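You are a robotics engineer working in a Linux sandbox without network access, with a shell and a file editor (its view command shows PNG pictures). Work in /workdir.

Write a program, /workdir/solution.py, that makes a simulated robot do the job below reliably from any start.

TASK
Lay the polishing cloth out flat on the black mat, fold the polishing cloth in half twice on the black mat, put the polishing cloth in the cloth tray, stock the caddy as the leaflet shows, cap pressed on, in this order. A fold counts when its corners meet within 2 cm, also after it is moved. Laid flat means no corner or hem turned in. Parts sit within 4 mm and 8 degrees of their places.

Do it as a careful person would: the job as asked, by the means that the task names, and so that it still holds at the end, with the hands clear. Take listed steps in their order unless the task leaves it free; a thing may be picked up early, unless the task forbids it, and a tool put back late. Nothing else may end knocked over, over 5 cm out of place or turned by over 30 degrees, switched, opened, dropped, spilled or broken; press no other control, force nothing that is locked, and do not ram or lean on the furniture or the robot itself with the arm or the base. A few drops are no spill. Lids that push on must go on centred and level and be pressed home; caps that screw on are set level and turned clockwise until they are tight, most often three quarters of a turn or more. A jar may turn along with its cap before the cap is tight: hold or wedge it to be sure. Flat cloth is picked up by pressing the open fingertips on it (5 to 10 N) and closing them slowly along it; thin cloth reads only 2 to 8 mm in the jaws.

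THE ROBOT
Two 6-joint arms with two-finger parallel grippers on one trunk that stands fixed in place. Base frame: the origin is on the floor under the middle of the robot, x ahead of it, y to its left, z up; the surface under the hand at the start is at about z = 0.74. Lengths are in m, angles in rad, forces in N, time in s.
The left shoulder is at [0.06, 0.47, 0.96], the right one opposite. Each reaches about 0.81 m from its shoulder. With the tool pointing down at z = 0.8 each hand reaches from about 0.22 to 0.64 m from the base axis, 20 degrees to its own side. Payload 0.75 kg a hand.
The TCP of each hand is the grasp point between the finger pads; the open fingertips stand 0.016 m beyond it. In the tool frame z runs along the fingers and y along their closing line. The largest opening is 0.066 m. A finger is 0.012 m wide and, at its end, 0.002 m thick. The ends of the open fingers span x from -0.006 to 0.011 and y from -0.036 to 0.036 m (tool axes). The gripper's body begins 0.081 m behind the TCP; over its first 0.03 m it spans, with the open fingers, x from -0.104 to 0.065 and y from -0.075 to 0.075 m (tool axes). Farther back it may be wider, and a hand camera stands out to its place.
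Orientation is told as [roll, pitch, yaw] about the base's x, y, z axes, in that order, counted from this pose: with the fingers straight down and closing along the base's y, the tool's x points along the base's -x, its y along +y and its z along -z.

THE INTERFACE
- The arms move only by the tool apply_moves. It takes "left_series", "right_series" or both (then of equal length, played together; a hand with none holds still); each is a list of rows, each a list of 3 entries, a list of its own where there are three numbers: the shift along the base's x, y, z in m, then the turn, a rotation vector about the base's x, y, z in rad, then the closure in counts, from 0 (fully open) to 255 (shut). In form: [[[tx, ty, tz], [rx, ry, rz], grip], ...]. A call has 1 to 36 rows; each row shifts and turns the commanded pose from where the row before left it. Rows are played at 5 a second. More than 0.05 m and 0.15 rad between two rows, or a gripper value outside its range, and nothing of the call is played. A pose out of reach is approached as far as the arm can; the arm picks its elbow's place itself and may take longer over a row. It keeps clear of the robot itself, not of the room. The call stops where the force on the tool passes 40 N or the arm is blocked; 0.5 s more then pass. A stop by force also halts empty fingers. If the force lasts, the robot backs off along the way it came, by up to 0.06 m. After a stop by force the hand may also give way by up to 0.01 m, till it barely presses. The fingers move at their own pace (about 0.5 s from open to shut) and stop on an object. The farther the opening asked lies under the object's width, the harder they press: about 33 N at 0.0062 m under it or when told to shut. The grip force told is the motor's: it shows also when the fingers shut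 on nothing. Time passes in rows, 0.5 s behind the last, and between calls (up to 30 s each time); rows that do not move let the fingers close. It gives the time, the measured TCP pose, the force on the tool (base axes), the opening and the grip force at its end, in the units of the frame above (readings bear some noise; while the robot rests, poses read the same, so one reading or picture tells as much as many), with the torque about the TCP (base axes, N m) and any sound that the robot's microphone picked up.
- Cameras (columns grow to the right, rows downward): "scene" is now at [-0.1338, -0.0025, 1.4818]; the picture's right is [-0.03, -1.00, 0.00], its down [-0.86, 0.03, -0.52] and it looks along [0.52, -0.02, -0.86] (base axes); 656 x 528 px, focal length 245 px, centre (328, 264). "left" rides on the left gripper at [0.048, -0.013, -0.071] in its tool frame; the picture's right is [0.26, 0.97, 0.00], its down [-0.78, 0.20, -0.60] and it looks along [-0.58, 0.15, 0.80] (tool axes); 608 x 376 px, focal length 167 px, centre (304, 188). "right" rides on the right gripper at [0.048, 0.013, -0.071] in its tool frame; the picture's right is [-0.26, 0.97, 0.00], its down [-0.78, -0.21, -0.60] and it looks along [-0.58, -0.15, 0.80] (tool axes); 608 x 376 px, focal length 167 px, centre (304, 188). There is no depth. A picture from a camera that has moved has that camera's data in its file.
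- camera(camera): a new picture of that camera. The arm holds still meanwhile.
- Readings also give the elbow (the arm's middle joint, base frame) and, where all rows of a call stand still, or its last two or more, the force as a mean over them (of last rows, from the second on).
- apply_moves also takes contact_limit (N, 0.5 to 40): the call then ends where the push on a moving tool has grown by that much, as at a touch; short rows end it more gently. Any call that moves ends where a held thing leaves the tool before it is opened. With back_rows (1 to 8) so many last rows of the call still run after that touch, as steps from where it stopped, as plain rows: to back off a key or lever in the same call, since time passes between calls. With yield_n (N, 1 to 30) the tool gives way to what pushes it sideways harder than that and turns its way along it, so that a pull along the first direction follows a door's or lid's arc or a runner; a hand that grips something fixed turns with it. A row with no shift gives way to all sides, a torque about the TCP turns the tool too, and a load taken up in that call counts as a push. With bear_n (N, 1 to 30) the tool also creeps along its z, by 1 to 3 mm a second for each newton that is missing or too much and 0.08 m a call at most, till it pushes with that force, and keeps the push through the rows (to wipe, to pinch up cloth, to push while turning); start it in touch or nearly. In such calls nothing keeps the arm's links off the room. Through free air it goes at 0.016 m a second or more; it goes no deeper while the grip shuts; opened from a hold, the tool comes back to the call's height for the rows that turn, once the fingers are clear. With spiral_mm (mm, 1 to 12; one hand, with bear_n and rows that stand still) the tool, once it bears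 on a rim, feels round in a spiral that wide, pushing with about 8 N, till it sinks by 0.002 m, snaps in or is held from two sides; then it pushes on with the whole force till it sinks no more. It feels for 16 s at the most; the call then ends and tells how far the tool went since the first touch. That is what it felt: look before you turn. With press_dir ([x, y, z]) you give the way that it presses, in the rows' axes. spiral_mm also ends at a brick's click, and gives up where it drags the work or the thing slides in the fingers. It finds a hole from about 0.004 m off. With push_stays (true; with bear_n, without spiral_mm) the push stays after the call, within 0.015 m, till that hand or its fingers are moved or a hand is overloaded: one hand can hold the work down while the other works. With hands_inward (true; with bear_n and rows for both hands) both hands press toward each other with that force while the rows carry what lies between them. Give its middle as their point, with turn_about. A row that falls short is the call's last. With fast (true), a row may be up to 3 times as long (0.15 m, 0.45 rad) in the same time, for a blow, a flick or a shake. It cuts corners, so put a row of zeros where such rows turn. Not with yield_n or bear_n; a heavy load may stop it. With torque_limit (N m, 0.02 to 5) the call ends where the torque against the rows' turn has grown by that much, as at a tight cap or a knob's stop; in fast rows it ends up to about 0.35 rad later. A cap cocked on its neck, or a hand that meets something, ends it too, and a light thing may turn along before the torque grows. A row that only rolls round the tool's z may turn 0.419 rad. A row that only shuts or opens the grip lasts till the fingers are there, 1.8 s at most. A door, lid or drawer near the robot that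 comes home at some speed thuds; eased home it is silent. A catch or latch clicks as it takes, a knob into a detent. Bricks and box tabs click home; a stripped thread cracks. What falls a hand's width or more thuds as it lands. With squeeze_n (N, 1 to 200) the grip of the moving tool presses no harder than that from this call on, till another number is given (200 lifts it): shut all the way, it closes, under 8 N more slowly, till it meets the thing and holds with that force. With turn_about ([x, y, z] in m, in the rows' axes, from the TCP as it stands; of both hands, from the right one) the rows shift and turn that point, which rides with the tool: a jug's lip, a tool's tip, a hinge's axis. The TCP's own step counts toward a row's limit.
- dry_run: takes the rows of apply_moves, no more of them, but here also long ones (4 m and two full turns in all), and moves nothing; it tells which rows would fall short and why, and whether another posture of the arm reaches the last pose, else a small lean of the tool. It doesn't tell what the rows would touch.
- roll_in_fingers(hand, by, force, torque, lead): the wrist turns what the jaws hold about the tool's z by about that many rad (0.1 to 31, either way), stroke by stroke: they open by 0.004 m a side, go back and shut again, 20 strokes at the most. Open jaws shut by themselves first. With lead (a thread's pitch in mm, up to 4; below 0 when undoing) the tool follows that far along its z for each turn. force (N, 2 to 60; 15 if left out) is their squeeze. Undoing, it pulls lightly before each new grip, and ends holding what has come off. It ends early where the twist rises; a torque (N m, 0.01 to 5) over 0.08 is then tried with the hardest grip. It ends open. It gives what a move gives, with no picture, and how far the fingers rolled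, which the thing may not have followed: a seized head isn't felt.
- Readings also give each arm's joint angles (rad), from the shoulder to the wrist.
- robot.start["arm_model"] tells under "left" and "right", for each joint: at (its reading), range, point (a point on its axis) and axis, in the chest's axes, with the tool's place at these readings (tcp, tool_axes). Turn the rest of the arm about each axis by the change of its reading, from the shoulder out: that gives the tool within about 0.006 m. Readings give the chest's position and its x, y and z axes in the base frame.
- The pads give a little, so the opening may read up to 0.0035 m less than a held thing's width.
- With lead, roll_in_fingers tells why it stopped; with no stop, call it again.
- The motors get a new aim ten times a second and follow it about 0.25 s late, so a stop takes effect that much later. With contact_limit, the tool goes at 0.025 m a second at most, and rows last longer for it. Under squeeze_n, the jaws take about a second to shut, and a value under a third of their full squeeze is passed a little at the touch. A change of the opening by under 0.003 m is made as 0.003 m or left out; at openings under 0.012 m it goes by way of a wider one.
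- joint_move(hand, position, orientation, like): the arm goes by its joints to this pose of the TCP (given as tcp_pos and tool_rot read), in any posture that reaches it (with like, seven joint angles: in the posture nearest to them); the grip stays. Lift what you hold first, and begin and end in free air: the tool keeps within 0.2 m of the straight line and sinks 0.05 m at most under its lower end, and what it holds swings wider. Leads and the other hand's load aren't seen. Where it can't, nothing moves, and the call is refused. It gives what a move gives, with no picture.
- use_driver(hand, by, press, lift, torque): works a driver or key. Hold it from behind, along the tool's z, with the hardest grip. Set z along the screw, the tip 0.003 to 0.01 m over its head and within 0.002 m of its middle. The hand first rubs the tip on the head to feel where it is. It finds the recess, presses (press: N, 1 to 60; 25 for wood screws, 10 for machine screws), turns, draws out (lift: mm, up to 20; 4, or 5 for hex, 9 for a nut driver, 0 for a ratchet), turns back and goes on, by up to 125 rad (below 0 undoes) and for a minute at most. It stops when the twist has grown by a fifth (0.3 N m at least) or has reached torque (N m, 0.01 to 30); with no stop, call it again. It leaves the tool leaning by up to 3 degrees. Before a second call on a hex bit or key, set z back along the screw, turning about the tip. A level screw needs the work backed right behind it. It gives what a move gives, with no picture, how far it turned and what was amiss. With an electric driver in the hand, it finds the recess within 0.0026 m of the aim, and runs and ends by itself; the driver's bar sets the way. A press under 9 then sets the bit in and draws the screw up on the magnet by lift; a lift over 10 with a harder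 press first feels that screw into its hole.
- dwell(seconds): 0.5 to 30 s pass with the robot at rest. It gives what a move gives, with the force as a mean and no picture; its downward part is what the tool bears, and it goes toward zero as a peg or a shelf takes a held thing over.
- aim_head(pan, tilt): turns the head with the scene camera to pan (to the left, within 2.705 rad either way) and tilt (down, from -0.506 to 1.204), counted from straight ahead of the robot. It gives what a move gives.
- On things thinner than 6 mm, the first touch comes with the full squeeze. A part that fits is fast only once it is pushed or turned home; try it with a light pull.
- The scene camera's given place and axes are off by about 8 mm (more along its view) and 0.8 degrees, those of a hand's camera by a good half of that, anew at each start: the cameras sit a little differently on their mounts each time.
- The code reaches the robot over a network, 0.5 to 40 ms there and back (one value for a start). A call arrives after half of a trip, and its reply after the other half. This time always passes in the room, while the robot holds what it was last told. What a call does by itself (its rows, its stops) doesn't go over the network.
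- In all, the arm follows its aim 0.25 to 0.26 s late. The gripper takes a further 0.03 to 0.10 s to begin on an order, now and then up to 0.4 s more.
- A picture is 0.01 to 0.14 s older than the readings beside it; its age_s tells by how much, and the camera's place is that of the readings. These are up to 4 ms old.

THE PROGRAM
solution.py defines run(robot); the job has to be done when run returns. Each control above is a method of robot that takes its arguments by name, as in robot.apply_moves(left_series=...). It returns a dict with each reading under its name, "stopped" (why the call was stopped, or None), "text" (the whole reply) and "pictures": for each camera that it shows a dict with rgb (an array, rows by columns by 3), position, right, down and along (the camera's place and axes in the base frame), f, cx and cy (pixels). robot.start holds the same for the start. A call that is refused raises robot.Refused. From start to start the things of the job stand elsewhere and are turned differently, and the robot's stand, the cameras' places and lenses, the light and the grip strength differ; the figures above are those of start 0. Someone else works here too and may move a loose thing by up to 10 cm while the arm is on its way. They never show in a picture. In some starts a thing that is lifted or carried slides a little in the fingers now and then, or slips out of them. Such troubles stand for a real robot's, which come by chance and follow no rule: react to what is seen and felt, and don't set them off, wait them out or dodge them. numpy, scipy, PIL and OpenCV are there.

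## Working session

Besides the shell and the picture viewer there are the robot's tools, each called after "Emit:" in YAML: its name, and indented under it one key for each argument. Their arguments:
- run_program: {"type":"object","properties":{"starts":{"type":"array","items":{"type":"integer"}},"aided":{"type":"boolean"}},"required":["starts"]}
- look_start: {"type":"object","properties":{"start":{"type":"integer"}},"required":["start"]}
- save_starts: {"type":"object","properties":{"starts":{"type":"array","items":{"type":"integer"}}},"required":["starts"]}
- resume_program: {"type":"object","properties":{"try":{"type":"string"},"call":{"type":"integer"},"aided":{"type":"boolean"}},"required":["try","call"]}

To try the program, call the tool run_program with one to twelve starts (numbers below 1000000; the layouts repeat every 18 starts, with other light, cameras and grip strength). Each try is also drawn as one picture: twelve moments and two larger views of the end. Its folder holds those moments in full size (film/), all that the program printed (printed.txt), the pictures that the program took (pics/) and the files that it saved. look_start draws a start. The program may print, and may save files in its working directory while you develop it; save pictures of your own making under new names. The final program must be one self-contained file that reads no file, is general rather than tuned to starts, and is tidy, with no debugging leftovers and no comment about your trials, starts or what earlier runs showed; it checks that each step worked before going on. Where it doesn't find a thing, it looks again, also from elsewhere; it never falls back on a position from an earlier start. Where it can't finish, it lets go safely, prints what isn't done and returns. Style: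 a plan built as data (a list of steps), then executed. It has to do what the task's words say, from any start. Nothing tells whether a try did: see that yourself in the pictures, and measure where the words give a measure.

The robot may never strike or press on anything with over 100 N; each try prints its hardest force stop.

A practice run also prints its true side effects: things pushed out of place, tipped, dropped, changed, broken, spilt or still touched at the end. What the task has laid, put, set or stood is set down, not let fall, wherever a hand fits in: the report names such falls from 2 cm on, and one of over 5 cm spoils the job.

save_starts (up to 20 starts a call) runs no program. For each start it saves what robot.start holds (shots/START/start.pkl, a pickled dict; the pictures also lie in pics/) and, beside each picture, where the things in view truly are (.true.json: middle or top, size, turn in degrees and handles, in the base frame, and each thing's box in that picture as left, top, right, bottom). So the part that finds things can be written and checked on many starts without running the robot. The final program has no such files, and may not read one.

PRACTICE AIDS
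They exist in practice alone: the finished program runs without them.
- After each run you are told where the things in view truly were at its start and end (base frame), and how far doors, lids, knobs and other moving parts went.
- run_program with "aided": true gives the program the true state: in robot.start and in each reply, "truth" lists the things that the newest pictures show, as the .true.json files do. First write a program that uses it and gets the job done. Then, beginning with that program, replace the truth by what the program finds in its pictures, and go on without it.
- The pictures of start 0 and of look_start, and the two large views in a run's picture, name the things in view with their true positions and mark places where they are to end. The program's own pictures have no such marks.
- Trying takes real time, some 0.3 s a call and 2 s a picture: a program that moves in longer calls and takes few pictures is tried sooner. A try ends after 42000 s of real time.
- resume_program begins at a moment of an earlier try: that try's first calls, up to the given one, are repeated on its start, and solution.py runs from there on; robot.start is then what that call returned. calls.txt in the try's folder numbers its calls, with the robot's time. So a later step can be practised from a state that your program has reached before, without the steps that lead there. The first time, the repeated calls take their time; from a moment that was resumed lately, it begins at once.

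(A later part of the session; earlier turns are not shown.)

Emit:
run_program:
  starts: [777,778,779,780,781,782,783,784,785,786,787,788]

```text
start 777: the program ran to its end; ended at 801 s after 522 calls; force stops 0; side effects: none; picture: runs/186_start777/film.png
truly, at the start (base frame, m): polishing cloth middle [0.396, 0.272, 0.743], its own corners [[0.224, 0.409, 0.741], [0.261, 0.109, 0.743], [0.56, 0.15, 0.751], [0.527, 0.436, 0.741]], 100% lying open; black mat top [0.455, -0.05, 0.742], turned -90.0 degrees; cloth tray top [0.388, -0.415, 0.744], turned -90.0 degrees; cleaning caddy middle [0.555, 0.283, 0.756], turned -100.0 degrees; dropper bottle middle [0.709, -0.347, 0.78], turned -117.0 degrees; dust blower middle [0.411, -0.589, 0.797], turned 131.0 degrees; swab tube middle [0.656, -0.523, 0.78], turned -160.0 degrees; dropper cap middle [0.55, -0.29, 0.75], turned 29.0 degrees; cloth tray middle [0.388, -0.415, 0.752], turned -90.0 degrees
truly, at the end (base frame, m): polishing cloth middle [0.39, -0.416, 0.749], its own corners [[0.325, -0.336, 0.75], [0.325, -0.338, 0.745], [0.326, -0.336, 0.747], [0.329, -0.336, 0.749]], 26% lying open; black mat top [0.455, -0.05, 0.742], turned -90.0 degrees; cloth tray top [0.388, -0.415, 0.744], turned -90.0 degrees; cleaning caddy middle [0.551, 0.283, 0.756], turned -103.0 degrees; dropper bottle middle [0.562, 0.335, 0.792], turned -90.0 degrees; dust blower middle [0.551, 0.278, 0.809], turned 39.0 degrees; swab tube middle [0.538, 0.226, 0.792], turned -161.0 degrees; dropper cap middle [0.562, 0.335, 0.826], turned -18.0 degrees; cloth tray middle [0.388, -0.415, 0.752], turned -90.0 degrees
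All done.

start 778: the program ran to its end; ended at 816 s after 553 calls; force stops 0; side effects: none; picture: runs/186_start778/film.png
truly, at the start (base frame, m): polishing cloth middle [0.359, 0.364, 0.74], its own corners [[0.184, 0.476, 0.708], [0.245, 0.184, 0.741], [0.538, 0.256, 0.742], [0.463, 0.548, 0.741]], 100% lying open; black mat top [0.455, -0.05, 0.742], turned -90.0 degrees; cloth tray top [0.405, -0.406, 0.744], turned -100.0 degrees; cleaning caddy middle [0.551, 0.295, 0.756], turned 95.0 degrees; dropper bottle middle [0.582, -0.495, 0.78], turned 120.0 degrees; dust blower middle [0.616, -0.421, 0.797], turned -32.0 degrees; swab tube middle [0.551, -0.568, 0.78], turned 48.0 degrees; dropper cap middle [0.608, -0.346, 0.75], turned 62.0 degrees; cloth tray middle [0.405, -0.406, 0.752], turned -100.0 degrees
truly, at the end (base frame, m): polishing cloth middle [0.399, -0.403, 0.749], its own corners [[0.337, -0.325, 0.75], [0.339, -0.324, 0.745], [0.336, -0.319, 0.747], [0.344, -0.323, 0.749]], 27% lying open; black mat top [0.455, -0.05, 0.742], turned -90.0 degrees; cloth tray top [0.405, -0.406, 0.744], turned -100.0 degrees; cleaning caddy middle [0.551, 0.294, 0.756], turned 95.0 degrees; dropper bottle middle [0.554, 0.241, 0.792], turned 119.0 degrees; dust blower middle [0.551, 0.297, 0.809], turned -15.0 degrees; swab tube middle [0.546, 0.351, 0.792], turned 80.0 degrees; dropper cap middle [0.554, 0.241, 0.826], turned 168.0 degrees; cloth tray middle [0.405, -0.406, 0.752], turned -100.0 degrees
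All done.

start 779: the program ran to its end; ended at 807 s after 548 calls; force stops 0; side effects: none; picture: runs/186_start779/film.png
truly, at the start (base frame, m): polishing cloth middle [0.409, 0.319, 0.741], its own corners [[0.254, 0.477, 0.741], [0.251, 0.175, 0.741], [0.555, 0.167, 0.742], [0.558, 0.467, 0.741]], 100% lying open; black mat top [0.455, -0.05, 0.742], turned -90.0 degrees; cloth tray top [0.38, -0.397, 0.744], turned -94.0 degrees; cleaning caddy middle [0.594, 0.324, 0.756], turned 98.0 degrees; dropper bottle middle [0.705, -0.269, 0.78], turned 14.0 degrees; dust blower middle [0.714, -0.375, 0.797], turned 174.0 degrees; swab tube middle [0.567, -0.531, 0.78], turned 108.0 degrees; dropper cap middle [0.612, -0.306, 0.75], turned 33.0 degrees; cloth tray middle [0.38, -0.397, 0.752], turned -94.0 degrees
truly, at the end (base frame, m): polishing cloth middle [0.384, -0.396, 0.749], its own corners [[0.315, -0.316, 0.75], [0.319, -0.321, 0.745], [0.321, -0.318, 0.747], [0.32, -0.313, 0.749]], 26% lying open; black mat top [0.455, -0.05, 0.742], turned -90.0 degrees; cloth tray top [0.38, -0.397, 0.744], turned -94.0 degrees; cleaning caddy middle [0.593, 0.326, 0.756], turned 98.0 degrees; dropper bottle middle [0.6, 0.273, 0.792], turned 64.0 degrees; dust blower middle [0.591, 0.329, 0.809], turned -111.0 degrees; swab tube middle [0.585, 0.383, 0.792], turned 111.0 degrees; dropper cap middle [0.6, 0.273, 0.826], turned 164.0 degrees; cloth tray middle [0.38, -0.397, 0.752], turned -94.0 degrees
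All done.

start 780: the program ran to its end; ended at 794 s after 523 calls; force stops 0; side effects: none; picture: runs/186_start780/film.png
truly, at the start (base frame, m): polishing cloth middle [0.333, 0.284, 0.739], its own corners [[0.195, 0.444, 0.712], [0.194, 0.141, 0.707], [0.476, 0.131, 0.744], [0.481, 0.433, 0.741]], 100% lying open; black mat top [0.455, -0.05, 0.742], turned -90.0 degrees; cloth tray top [0.365, -0.395, 0.744], turned -90.0 degrees; cleaning caddy middle [0.591, 0.314, 0.756], turned 40.0 degrees; dropper bottle middle [0.611, -0.399, 0.78], turned -141.0 degrees; dust blower middle [0.501, -0.579, 0.797], turned -57.0 degrees; swab tube middle [0.602, -0.299, 0.78], turned -66.0 degrees; dropper cap middle [0.647, -0.464, 0.75], turned -48.0 degrees; cloth tray middle [0.365, -0.395, 0.752], turned -90.0 degrees
truly, at the end (base frame, m): polishing cloth middle [0.373, -0.396, 0.749], its own corners [[0.311, -0.32, 0.75], [0.305, -0.32, 0.745], [0.305, -0.317, 0.747], [0.311, -0.32, 0.749]], 27% lying open; black mat top [0.455, -0.05, 0.742], turned -90.0 degrees; cloth tray top [0.365, -0.395, 0.744], turned -90.0 degrees; cleaning caddy middle [0.59, 0.314, 0.756], turned 40.0 degrees; dropper bottle middle [0.549, 0.281, 0.792], turned -141.0 degrees; dust blower middle [0.593, 0.316, 0.809], turned 79.0 degrees; swab tube middle [0.635, 0.351, 0.792], turned -66.0 degrees; dropper cap middle [0.549, 0.281, 0.826], turned -30.0 degrees; cloth tray middle [0.365, -0.395, 0.752], turned -90.0 degrees
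Looking again for the dropper cap: the cap is not where it was.
All done.

start 781: the program ran to its end; ended at 757 s after 499 calls; force stops 0; side effects: none; picture: runs/186_start781/film.png
truly, at the start (base frame, m): polishing cloth middle [0.383, 0.274, 0.742], its own corners [[0.263, 0.46, 0.741], [0.201, 0.164, 0.74], [0.495, 0.096, 0.744], [0.547, 0.388, 0.775]], 100% lying open; black mat top [0.455, -0.05, 0.742], turned -90.0 degrees; cloth tray top [0.373, -0.416, 0.744], turned -93.0 degrees; cleaning caddy middle [0.571, 0.316, 0.756], turned 100.0 degrees; dropper bottle middle [0.59, -0.338, 0.78], turned 133.0 degrees; dust blower middle [0.572, -0.589, 0.797], turned -32.0 degrees; swab tube middle [0.599, -0.509, 0.78], turned -102.0 degrees; dropper cap middle [0.652, -0.345, 0.75], turned -81.0 degrees; cloth tray middle [0.373, -0.416, 0.752], turned -93.0 degrees
truly, at the end (base frame, m): polishing cloth middle [0.376, -0.414, 0.749], its own corners [[0.305, -0.335, 0.749], [0.32, -0.335, 0.745], [0.322, -0.333, 0.747], [0.316, -0.33, 0.749]], 27% lying open; black mat top [0.455, -0.05, 0.742], turned -90.0 degrees; cloth tray top [0.373, -0.416, 0.744], turned -93.0 degrees; cleaning caddy middle [0.572, 0.317, 0.756], turned 99.0 degrees; dropper bottle middle [0.581, 0.265, 0.792], turned 134.0 degrees; dust blower middle [0.57, 0.323, 0.811], turned 11.0 degrees; swab tube middle [0.563, 0.374, 0.792], turned -93.0 degrees; dropper cap middle [0.581, 0.265, 0.826], turned 0.0 degrees; cloth tray middle [0.373, -0.416, 0.752], turned -93.0 degrees
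All done.

start 782: the program ran to its end; ended at 756 s after 509 calls; force stops 0; side effects: none; picture: runs/186_start782/film.png
truly, at the start (base frame, m): polishing cloth middle [0.363, 0.347, 0.741], its own corners [[0.224, 0.52, 0.741], [0.193, 0.219, 0.736], [0.493, 0.181, 0.742], [0.525, 0.482, 0.741]], 100% lying open; black mat top [0.455, -0.05, 0.742], turned -90.0 degrees; cloth tray top [0.375, -0.396, 0.744], turned -87.0 degrees; cleaning caddy middle [0.609, 0.339, 0.756], turned 52.0 degrees; dropper bottle middle [0.566, -0.418, 0.78], turned 56.0 degrees; dust blower middle [0.505, -0.565, 0.797], turned -72.0 degrees; swab tube middle [0.727, -0.376, 0.78], turned 8.0 degrees; dropper cap middle [0.556, -0.346, 0.75], turned 36.0 degrees; cloth tray middle [0.375, -0.396, 0.752], turned -87.0 degrees
truly, at the end (base frame, m): polishing cloth middle [0.386, -0.401, 0.749], its own corners [[0.315, -0.321, 0.75], [0.33, -0.321, 0.745], [0.331, -0.318, 0.747], [0.328, -0.316, 0.749]], 28% lying open; black mat top [0.455, -0.05, 0.742], turned -90.0 degrees; cloth tray top [0.375, -0.396, 0.744], turned -87.0 degrees; cleaning caddy middle [0.609, 0.339, 0.756], turned 52.0 degrees; dropper bottle middle [0.578, 0.296, 0.792], turned 56.0 degrees; dust blower middle [0.613, 0.341, 0.809], turned -38.0 degrees; swab tube middle [0.645, 0.385, 0.792], turned 71.0 degrees; dropper cap middle [0.578, 0.296, 0.826], turned -16.0 degrees; cloth tray middle [0.375, -0.396, 0.752], turned -87.0 degrees
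All done.

start 783: the program ran to its end; ended at 784 s after 529 calls; force stops 0; side effects: none; picture: runs/186_start783/film.png
truly, at the start (base frame, m): polishing cloth middle [0.35, 0.335, 0.74], its own corners [[0.223, 0.517, 0.741], [0.19, 0.22, 0.706], [0.468, 0.161, 0.743], [0.521, 0.458, 0.741]], 100% lying open; black mat top [0.455, -0.05, 0.742], turned -90.0 degrees; cloth tray top [0.394, -0.402, 0.744], turned -95.0 degrees; cleaning caddy middle [0.578, 0.24, 0.756], turned -138.0 degrees; dropper bottle middle [0.579, -0.333, 0.78], turned -178.0 degrees; dust blower middle [0.579, -0.467, 0.797], turned 62.0 degrees; swab tube middle [0.652, -0.556, 0.78], turned -134.0 degrees; dropper cap middle [0.582, -0.547, 0.75], turned -125.0 degrees; cloth tray middle [0.394, -0.402, 0.752], turned -95.0 degrees
truly, at the end (base frame, m): polishing cloth middle [0.396, -0.404, 0.748], its own corners [[0.328, -0.323, 0.752], [0.334, -0.327, 0.745], [0.338, -0.323, 0.747], [0.336, -0.319, 0.749]], 27% lying open; black mat top [0.455, -0.05, 0.742], turned -90.0 degrees; cloth tray top [0.394, -0.402, 0.744], turned -95.0 degrees; cleaning caddy middle [0.58, 0.256, 0.756], turned -138.0 degrees; dropper bottle middle [0.62, 0.292, 0.792], turned -163.0 degrees; dust blower middle [0.576, 0.253, 0.809], turned 104.0 degrees; swab tube middle [0.536, 0.218, 0.792], turned -104.0 degrees; dropper cap middle [0.62, 0.292, 0.826], turned -21.0 degrees; cloth tray middle [0.394, -0.402, 0.752], turned -95.0 degrees
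All done.

start 784: the program ran to its end; ended at 843 s after 550 calls; force stops 0; side effects: none; picture: runs/186_start784/film.png
truly, at the start (base frame, m): polishing cloth middle [0.418, 0.292, 0.743], its own corners [[0.298, 0.476, 0.741], [0.238, 0.181, 0.741], [0.534, 0.117, 0.744], [0.588, 0.389, 0.744]], 100% lying open; black mat top [0.455, -0.05, 0.742], turned -90.0 degrees; cloth tray top [0.408, -0.408, 0.744], turned -95.0 degrees; cleaning caddy middle [0.598, 0.298, 0.756], turned 126.0 degrees; dropper bottle middle [0.617, -0.411, 0.78], turned 164.0 degrees; dust blower middle [0.481, -0.591, 0.797], turned -20.0 degrees; swab tube middle [0.666, -0.576, 0.78], turned 98.0 degrees; dropper cap middle [0.685, -0.323, 0.75], turned 83.0 degrees; cloth tray middle [0.408, -0.408, 0.752], turned -95.0 degrees
truly, at the end (base frame, m): polishing cloth middle [0.409, -0.407, 0.749], its own corners [[0.339, -0.328, 0.75], [0.347, -0.331, 0.745], [0.346, -0.329, 0.747], [0.343, -0.327, 0.749]], 26% lying open; black mat top [0.455, -0.05, 0.742], turned -90.0 degrees; cloth tray top [0.408, -0.408, 0.744], turned -95.0 degrees; cleaning caddy middle [0.598, 0.299, 0.756], turned 127.0 degrees; dropper bottle middle [0.629, 0.257, 0.792], turned 164.0 degrees; dust blower middle [0.595, 0.303, 0.809], turned -76.0 degrees; swab tube middle [0.563, 0.345, 0.792], turned 163.0 degrees; dropper cap middle [0.629, 0.257, 0.826], turned -89.0 degrees; cloth tray middle [0.408, -0.408, 0.752], turned -95.0 degrees
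Looking again for the dropper cap: a part slipped out of the fingers.
All done.

start 785: the program ran to its end; ended at 786 s after 516 calls; force stops 0; side effects: none; picture: runs/186_start785/film.png
truly, at the start (base frame, m): polishing cloth middle [0.35, 0.292, 0.74], its own corners [[0.216, 0.469, 0.741], [0.188, 0.169, 0.713], [0.475, 0.123, 0.742], [0.516, 0.422, 0.741]], 100% lying open; black mat top [0.455, -0.1, 0.742], turned -90.0 degrees; cloth tray top [0.373, -0.461, 0.744], turned -88.0 degrees; cleaning caddy middle [0.615, 0.242, 0.756], turned -178.0 degrees; dropper bottle middle [0.527, -0.577, 0.78], turned 100.0 degrees; dust blower middle [0.695, -0.478, 0.797], turned -38.0 degrees; swab tube middle [0.597, -0.456, 0.78], turned -54.0 degrees; dropper cap middle [0.632, -0.402, 0.75], turned -170.0 degrees; cloth tray middle [0.373, -0.461, 0.752], turned -88.0 degrees
truly, at the end (base frame, m): polishing cloth middle [0.38, -0.462, 0.749], its own corners [[0.308, -0.394, 0.755], [0.311, -0.382, 0.745], [0.313, -0.378, 0.748], [0.32, -0.386, 0.749]], 27% lying open; black mat top [0.455, -0.1, 0.742], turned -90.0 degrees; cloth tray top [0.373, -0.461, 0.744], turned -88.0 degrees; cleaning caddy middle [0.615, 0.242, 0.756], turned -178.0 degrees; dropper bottle middle [0.668, 0.244, 0.792], turned 102.0 degrees; dust blower middle [0.612, 0.242, 0.809], turned 7.0 degrees; swab tube middle [0.557, 0.24, 0.792], turned -62.0 degrees; dropper cap middle [0.668, 0.244, 0.826], turned -39.0 degrees; cloth tray middle [0.373, -0.461, 0.752], turned -88.0 degrees
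All done.

start 786: the program ran to its end; ended at 799 s after 522 calls; force stops 0; side effects: none; picture: runs/186_start786/film.png
truly, at the start (base frame, m): polishing cloth middle [0.349, 0.283, 0.74], its own corners [[0.189, 0.424, 0.716], [0.208, 0.123, 0.741], [0.51, 0.147, 0.742], [0.481, 0.448, 0.741]], 100% lying open; black mat top [0.455, -0.1, 0.742], turned -90.0 degrees; cloth tray top [0.368, -0.452, 0.744], turned -88.0 degrees; cleaning caddy middle [0.593, 0.322, 0.756], turned -171.0 degrees; dropper bottle middle [0.646, -0.459, 0.78], turned 123.0 degrees; dust blower middle [0.528, -0.578, 0.797], turned 176.0 degrees; swab tube middle [0.45, -0.627, 0.78], turned -31.0 degrees; dropper cap middle [0.686, -0.524, 0.75], turned -96.0 degrees; cloth tray middle [0.368, -0.452, 0.752], turned -88.0 degrees
truly, at the end (base frame, m): polishing cloth middle [0.37, -0.452, 0.749], its own corners [[0.295, -0.391, 0.75], [0.298, -0.377, 0.745], [0.299, -0.371, 0.748], [0.301, -0.385, 0.748]], 28% lying open; black mat top [0.455, -0.1, 0.742], turned -90.0 degrees; cloth tray top [0.368, -0.452, 0.744], turned -88.0 degrees; cleaning caddy middle [0.593, 0.322, 0.756], turned -171.0 degrees; dropper bottle middle [0.645, 0.331, 0.792], turned 121.0 degrees; dust blower middle [0.589, 0.323, 0.809], turned -139.0 degrees; swab tube middle [0.535, 0.313, 0.792], turned -2.0 degrees; dropper cap middle [0.645, 0.331, 0.826], turned 15.0 degrees; cloth tray middle [0.368, -0.452, 0.752], turned -88.0 degrees
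All done.

start 787: the program ran to its end; ended at 819 s after 550 calls; force stops 0; side effects: none; picture: runs/186_start787/film.png
truly, at the start (base frame, m): polishing cloth middle [0.355, 0.367, 0.74], its own corners [[0.24, 0.557, 0.741], [0.191, 0.264, 0.702], [0.462, 0.185, 0.742], [0.533, 0.479, 0.741]], 100% lying open; black mat top [0.455, -0.05, 0.742], turned -90.0 degrees; cloth tray top [0.408, -0.308, 0.745], turned 87.0 degrees; cleaning caddy middle [0.537, 0.284, 0.756], turned -101.0 degrees; dropper bottle middle [0.512, -0.464, 0.78], turned 158.0 degrees; dust blower middle [0.656, -0.552, 0.797], turned 6.0 degrees; swab tube middle [0.441, -0.505, 0.78], turned -87.0 degrees; dropper cap middle [0.684, -0.435, 0.75], turned 91.0 degrees; cloth tray middle [0.408, -0.308, 0.753], turned 87.0 degrees
truly, at the end (base frame, m): polishing cloth middle [0.405, -0.311, 0.75], its own corners [[0.34, -0.229, 0.753], [0.342, -0.234, 0.747], [0.343, -0.231, 0.75], [0.342, -0.23, 0.751]], 27% lying open; black mat top [0.455, -0.05, 0.742], turned -90.0 degrees; cloth tray top [0.408, -0.308, 0.745], turned 87.0 degrees; cleaning caddy middle [0.537, 0.283, 0.756], turned -101.0 degrees; dropper bottle middle [0.547, 0.336, 0.792], turned 157.0 degrees; dust blower middle [0.537, 0.279, 0.809], turned 21.0 degrees; swab tube middle [0.527, 0.226, 0.792], turned -88.0 degrees; dropper cap middle [0.547, 0.336, 0.826], turned 141.0 degrees; cloth tray middle [0.408, -0.308, 0.753], turned 87.0 degrees
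All done.

start 788: the program ran to its end; ended at 886 s after 593 calls; force stops 0; side effects: none; picture: runs/186_start788/film.png
truly, at the start (base frame, m): polishing cloth middle [0.339, 0.299, 0.74], its own corners [[0.195, 0.463, 0.726], [0.191, 0.161, 0.712], [0.479, 0.142, 0.745], [0.492, 0.444, 0.741]], 100% lying open; black mat top [0.455, -0.05, 0.742], turned -90.0 degrees; cloth tray top [0.373, -0.397, 0.744], turned -94.0 degrees; cleaning caddy middle [0.558, 0.228, 0.757], turned 66.0 degrees; dropper bottle middle [0.442, -0.601, 0.78], turned -68.0 degrees; dust blower middle [0.59, -0.461, 0.797], turned 141.0 degrees; swab tube middle [0.623, -0.374, 0.78], turned 97.0 degrees; dropper cap middle [0.529, -0.528, 0.75], turned -117.0 degrees; cloth tray middle [0.373, -0.397, 0.752], turned -94.0 degrees
truly, at the end (base frame, m): polishing cloth middle [0.374, -0.397, 0.749], its own corners [[0.307, -0.319, 0.751], [0.314, -0.321, 0.745], [0.314, -0.318, 0.747], [0.314, -0.312, 0.749]], 27% lying open; black mat top [0.455, -0.05, 0.742], turned -90.0 degrees; cloth tray top [0.373, -0.396, 0.744], turned -94.0 degrees; cleaning caddy middle [0.561, 0.229, 0.757], turned 65.0 degrees; dropper bottle middle [0.539, 0.181, 0.794], turned -177.0 degrees; dust blower middle [0.563, 0.234, 0.81], turned 104.0 degrees; swab tube middle [0.586, 0.282, 0.793], turned 98.0 degrees; dropper cap middle [0.539, 0.182, 0.828], turned 3.0 degrees; cloth tray middle [0.373, -0.396, 0.752], turned -94.0 degrees
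Looking again for the dust blower: a part slipped out of the fingers.
All done.
```

View /workdir/runs/186_start786/film.png

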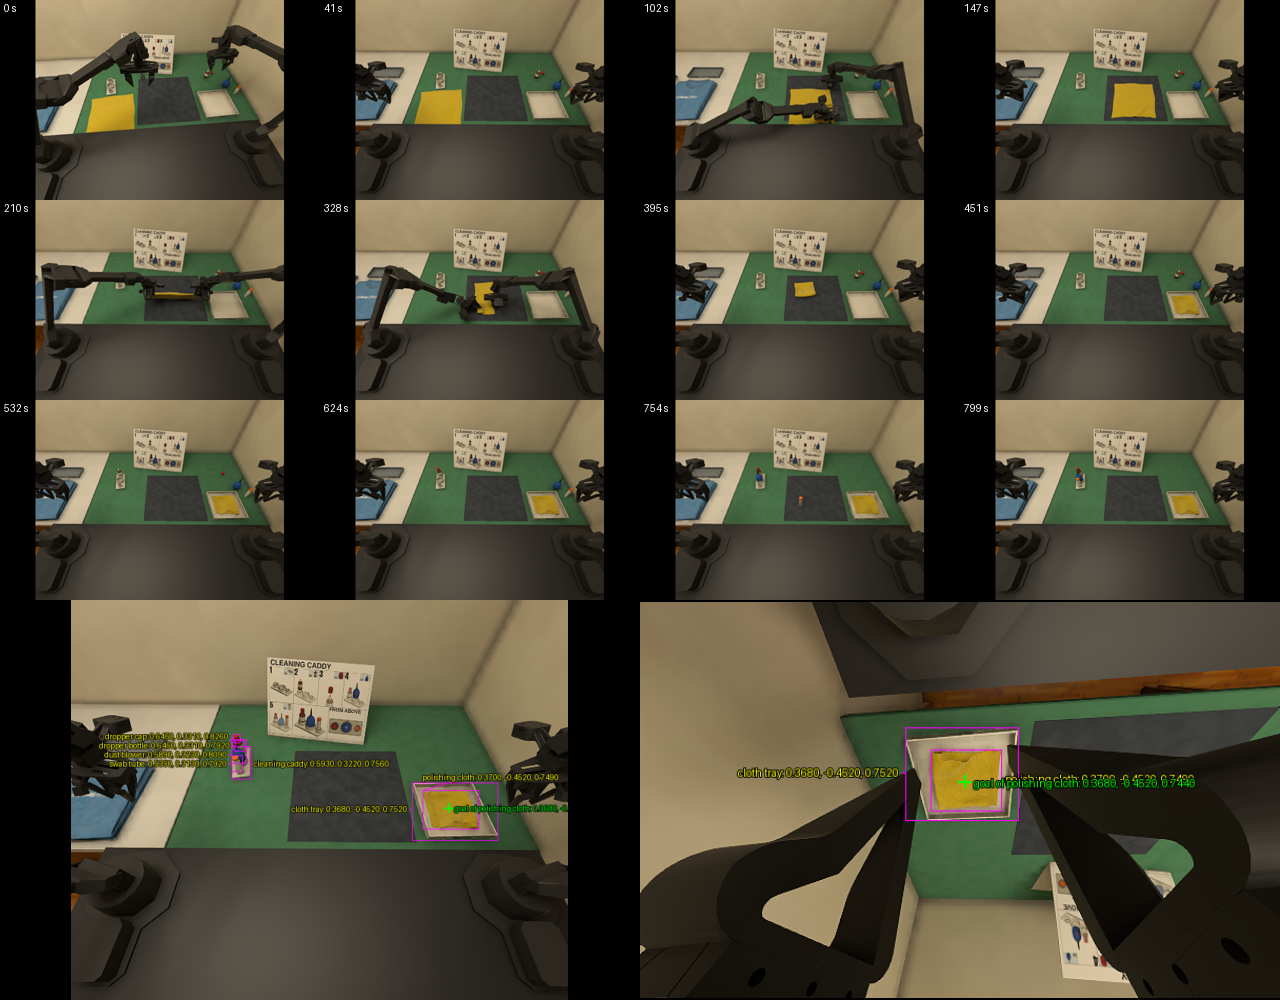

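View /workdir/runs/186_start788/film.png

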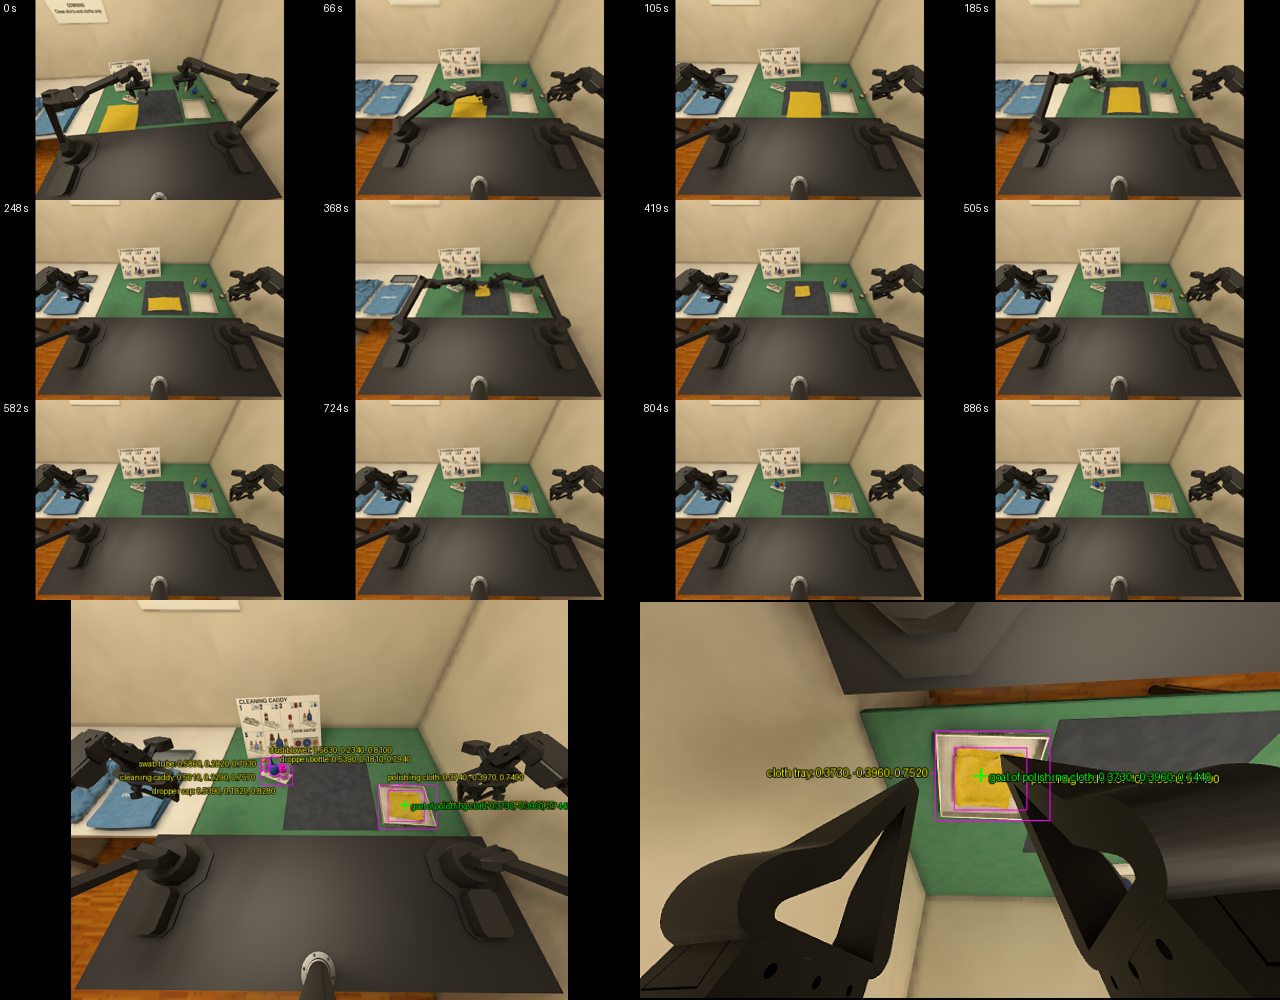

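```bash
cd /workdir; ls runs/186_start786 runs/186_start786/pics | head -100; ls dev/src; wc -l dev/src/*
```

```text
runs/186_start786:
calls.txt
film
film.png
pics
printed.txt
solution.py

runs/186_start786/pics:
000_left.json
000_left.png
000_right.json
000_right.png
000_scene.json
000_scene.png
003_scene.json
003_scene.png
006_left.json
006_left.png
007_right.json
007_right.png
011_left.json
011_left.png
012_right.json
012_right.png
015_left.json
015_left.png
016_right.json
016_right.png
020_left.json
020_left.png
021_right.json
021_right.png
025_left.json
025_left.png
026_right.json
026_right.png
029_left.json
029_left.png
030_right.json
030_right.png
034_left.json
034_left.png
035_right.json
035_right.png
039_left.json
039_left.png
040_right.json
040_right.png
042_scene.json
042_scene.png
043_scene.json
043_scene.png
073_scene.json
073_scene.png
093_scene.json
093_scene.png
105_scene.json
105_scene.png
118_scene.json
118_scene.png
130_scene.json
130_scene.png
131_scene.json
131_scene.png
132_scene.json
132_scene.png
169_scene.json
169_scene.png
170_scene.json
170_scene.png
186_scene.json
186_scene.png
187_scene.json
187_scene.png
202_left.json
202_left.png
234_left.json
234_left.png
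236_right.json
236_right.png
237_scene.json
237_scene.png
240_right.json
240_right.png
254_scene.json
254_scene.png
259_left.json
259_left.png
303_scene.json
303_scene.png
304_scene.json
304_scene.png
336_scene.json
336_scene.png
337_scene.json
337_scene.png
341_right.json
341_right.png
344_scene.json
00_base.py
10_arm.py
20_calib.py
25_survey.py
30_see.py
40_cloth.py
45_fold.py
50_things.py
55_plan.py
60_stock.py
65_caddy.py
70_run.py
    85 dev/src/00_base.py
   342 dev/src/10_arm.py
   206 dev/src/20_calib.py
   114 dev/src/25_survey.py
   170 dev/src/30_see.py
   347 dev/src/40_cloth.py
   456 dev/src/45_fold.py
   295 dev/src/50_things.py
   157 dev/src/55_plan.py
   336 dev/src/60_stock.py
    91 dev/src/65_caddy.py
    75 dev/src/70_run.py
  2674 total
```

```bash
cd /workdir && for d in runs/17[3-7]_* runs/18[0-2]_*; do s=${d##*start}; l=$((s%18)); t=$(grep -a -i -E "^(tray|f2|F2|TRAY)" $d/printed.txt | head -3 | cut -c1-110 | tr '\n' '|'); [ -n "$t" ] && echo "$d L$l $t"; done | head -70; echo; head -30 runs/176_start749/printed.txt | cut -c1-200
```

```text
V0 | F2,6,-5,2 | flat5 | turn@146 6,4 | t-1/8 | dz-1.5 | s0.0 | seen 43 36 | flap 42 38 | f2@263 x 3 7 11 y 1 -1 -1 W12 | dz-1.4 | w4.5 | tray@299 x 1 3 -4 y 2 8 6 W9 | SPIRAL [0, -1, -2] | nozzle 1 |
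```

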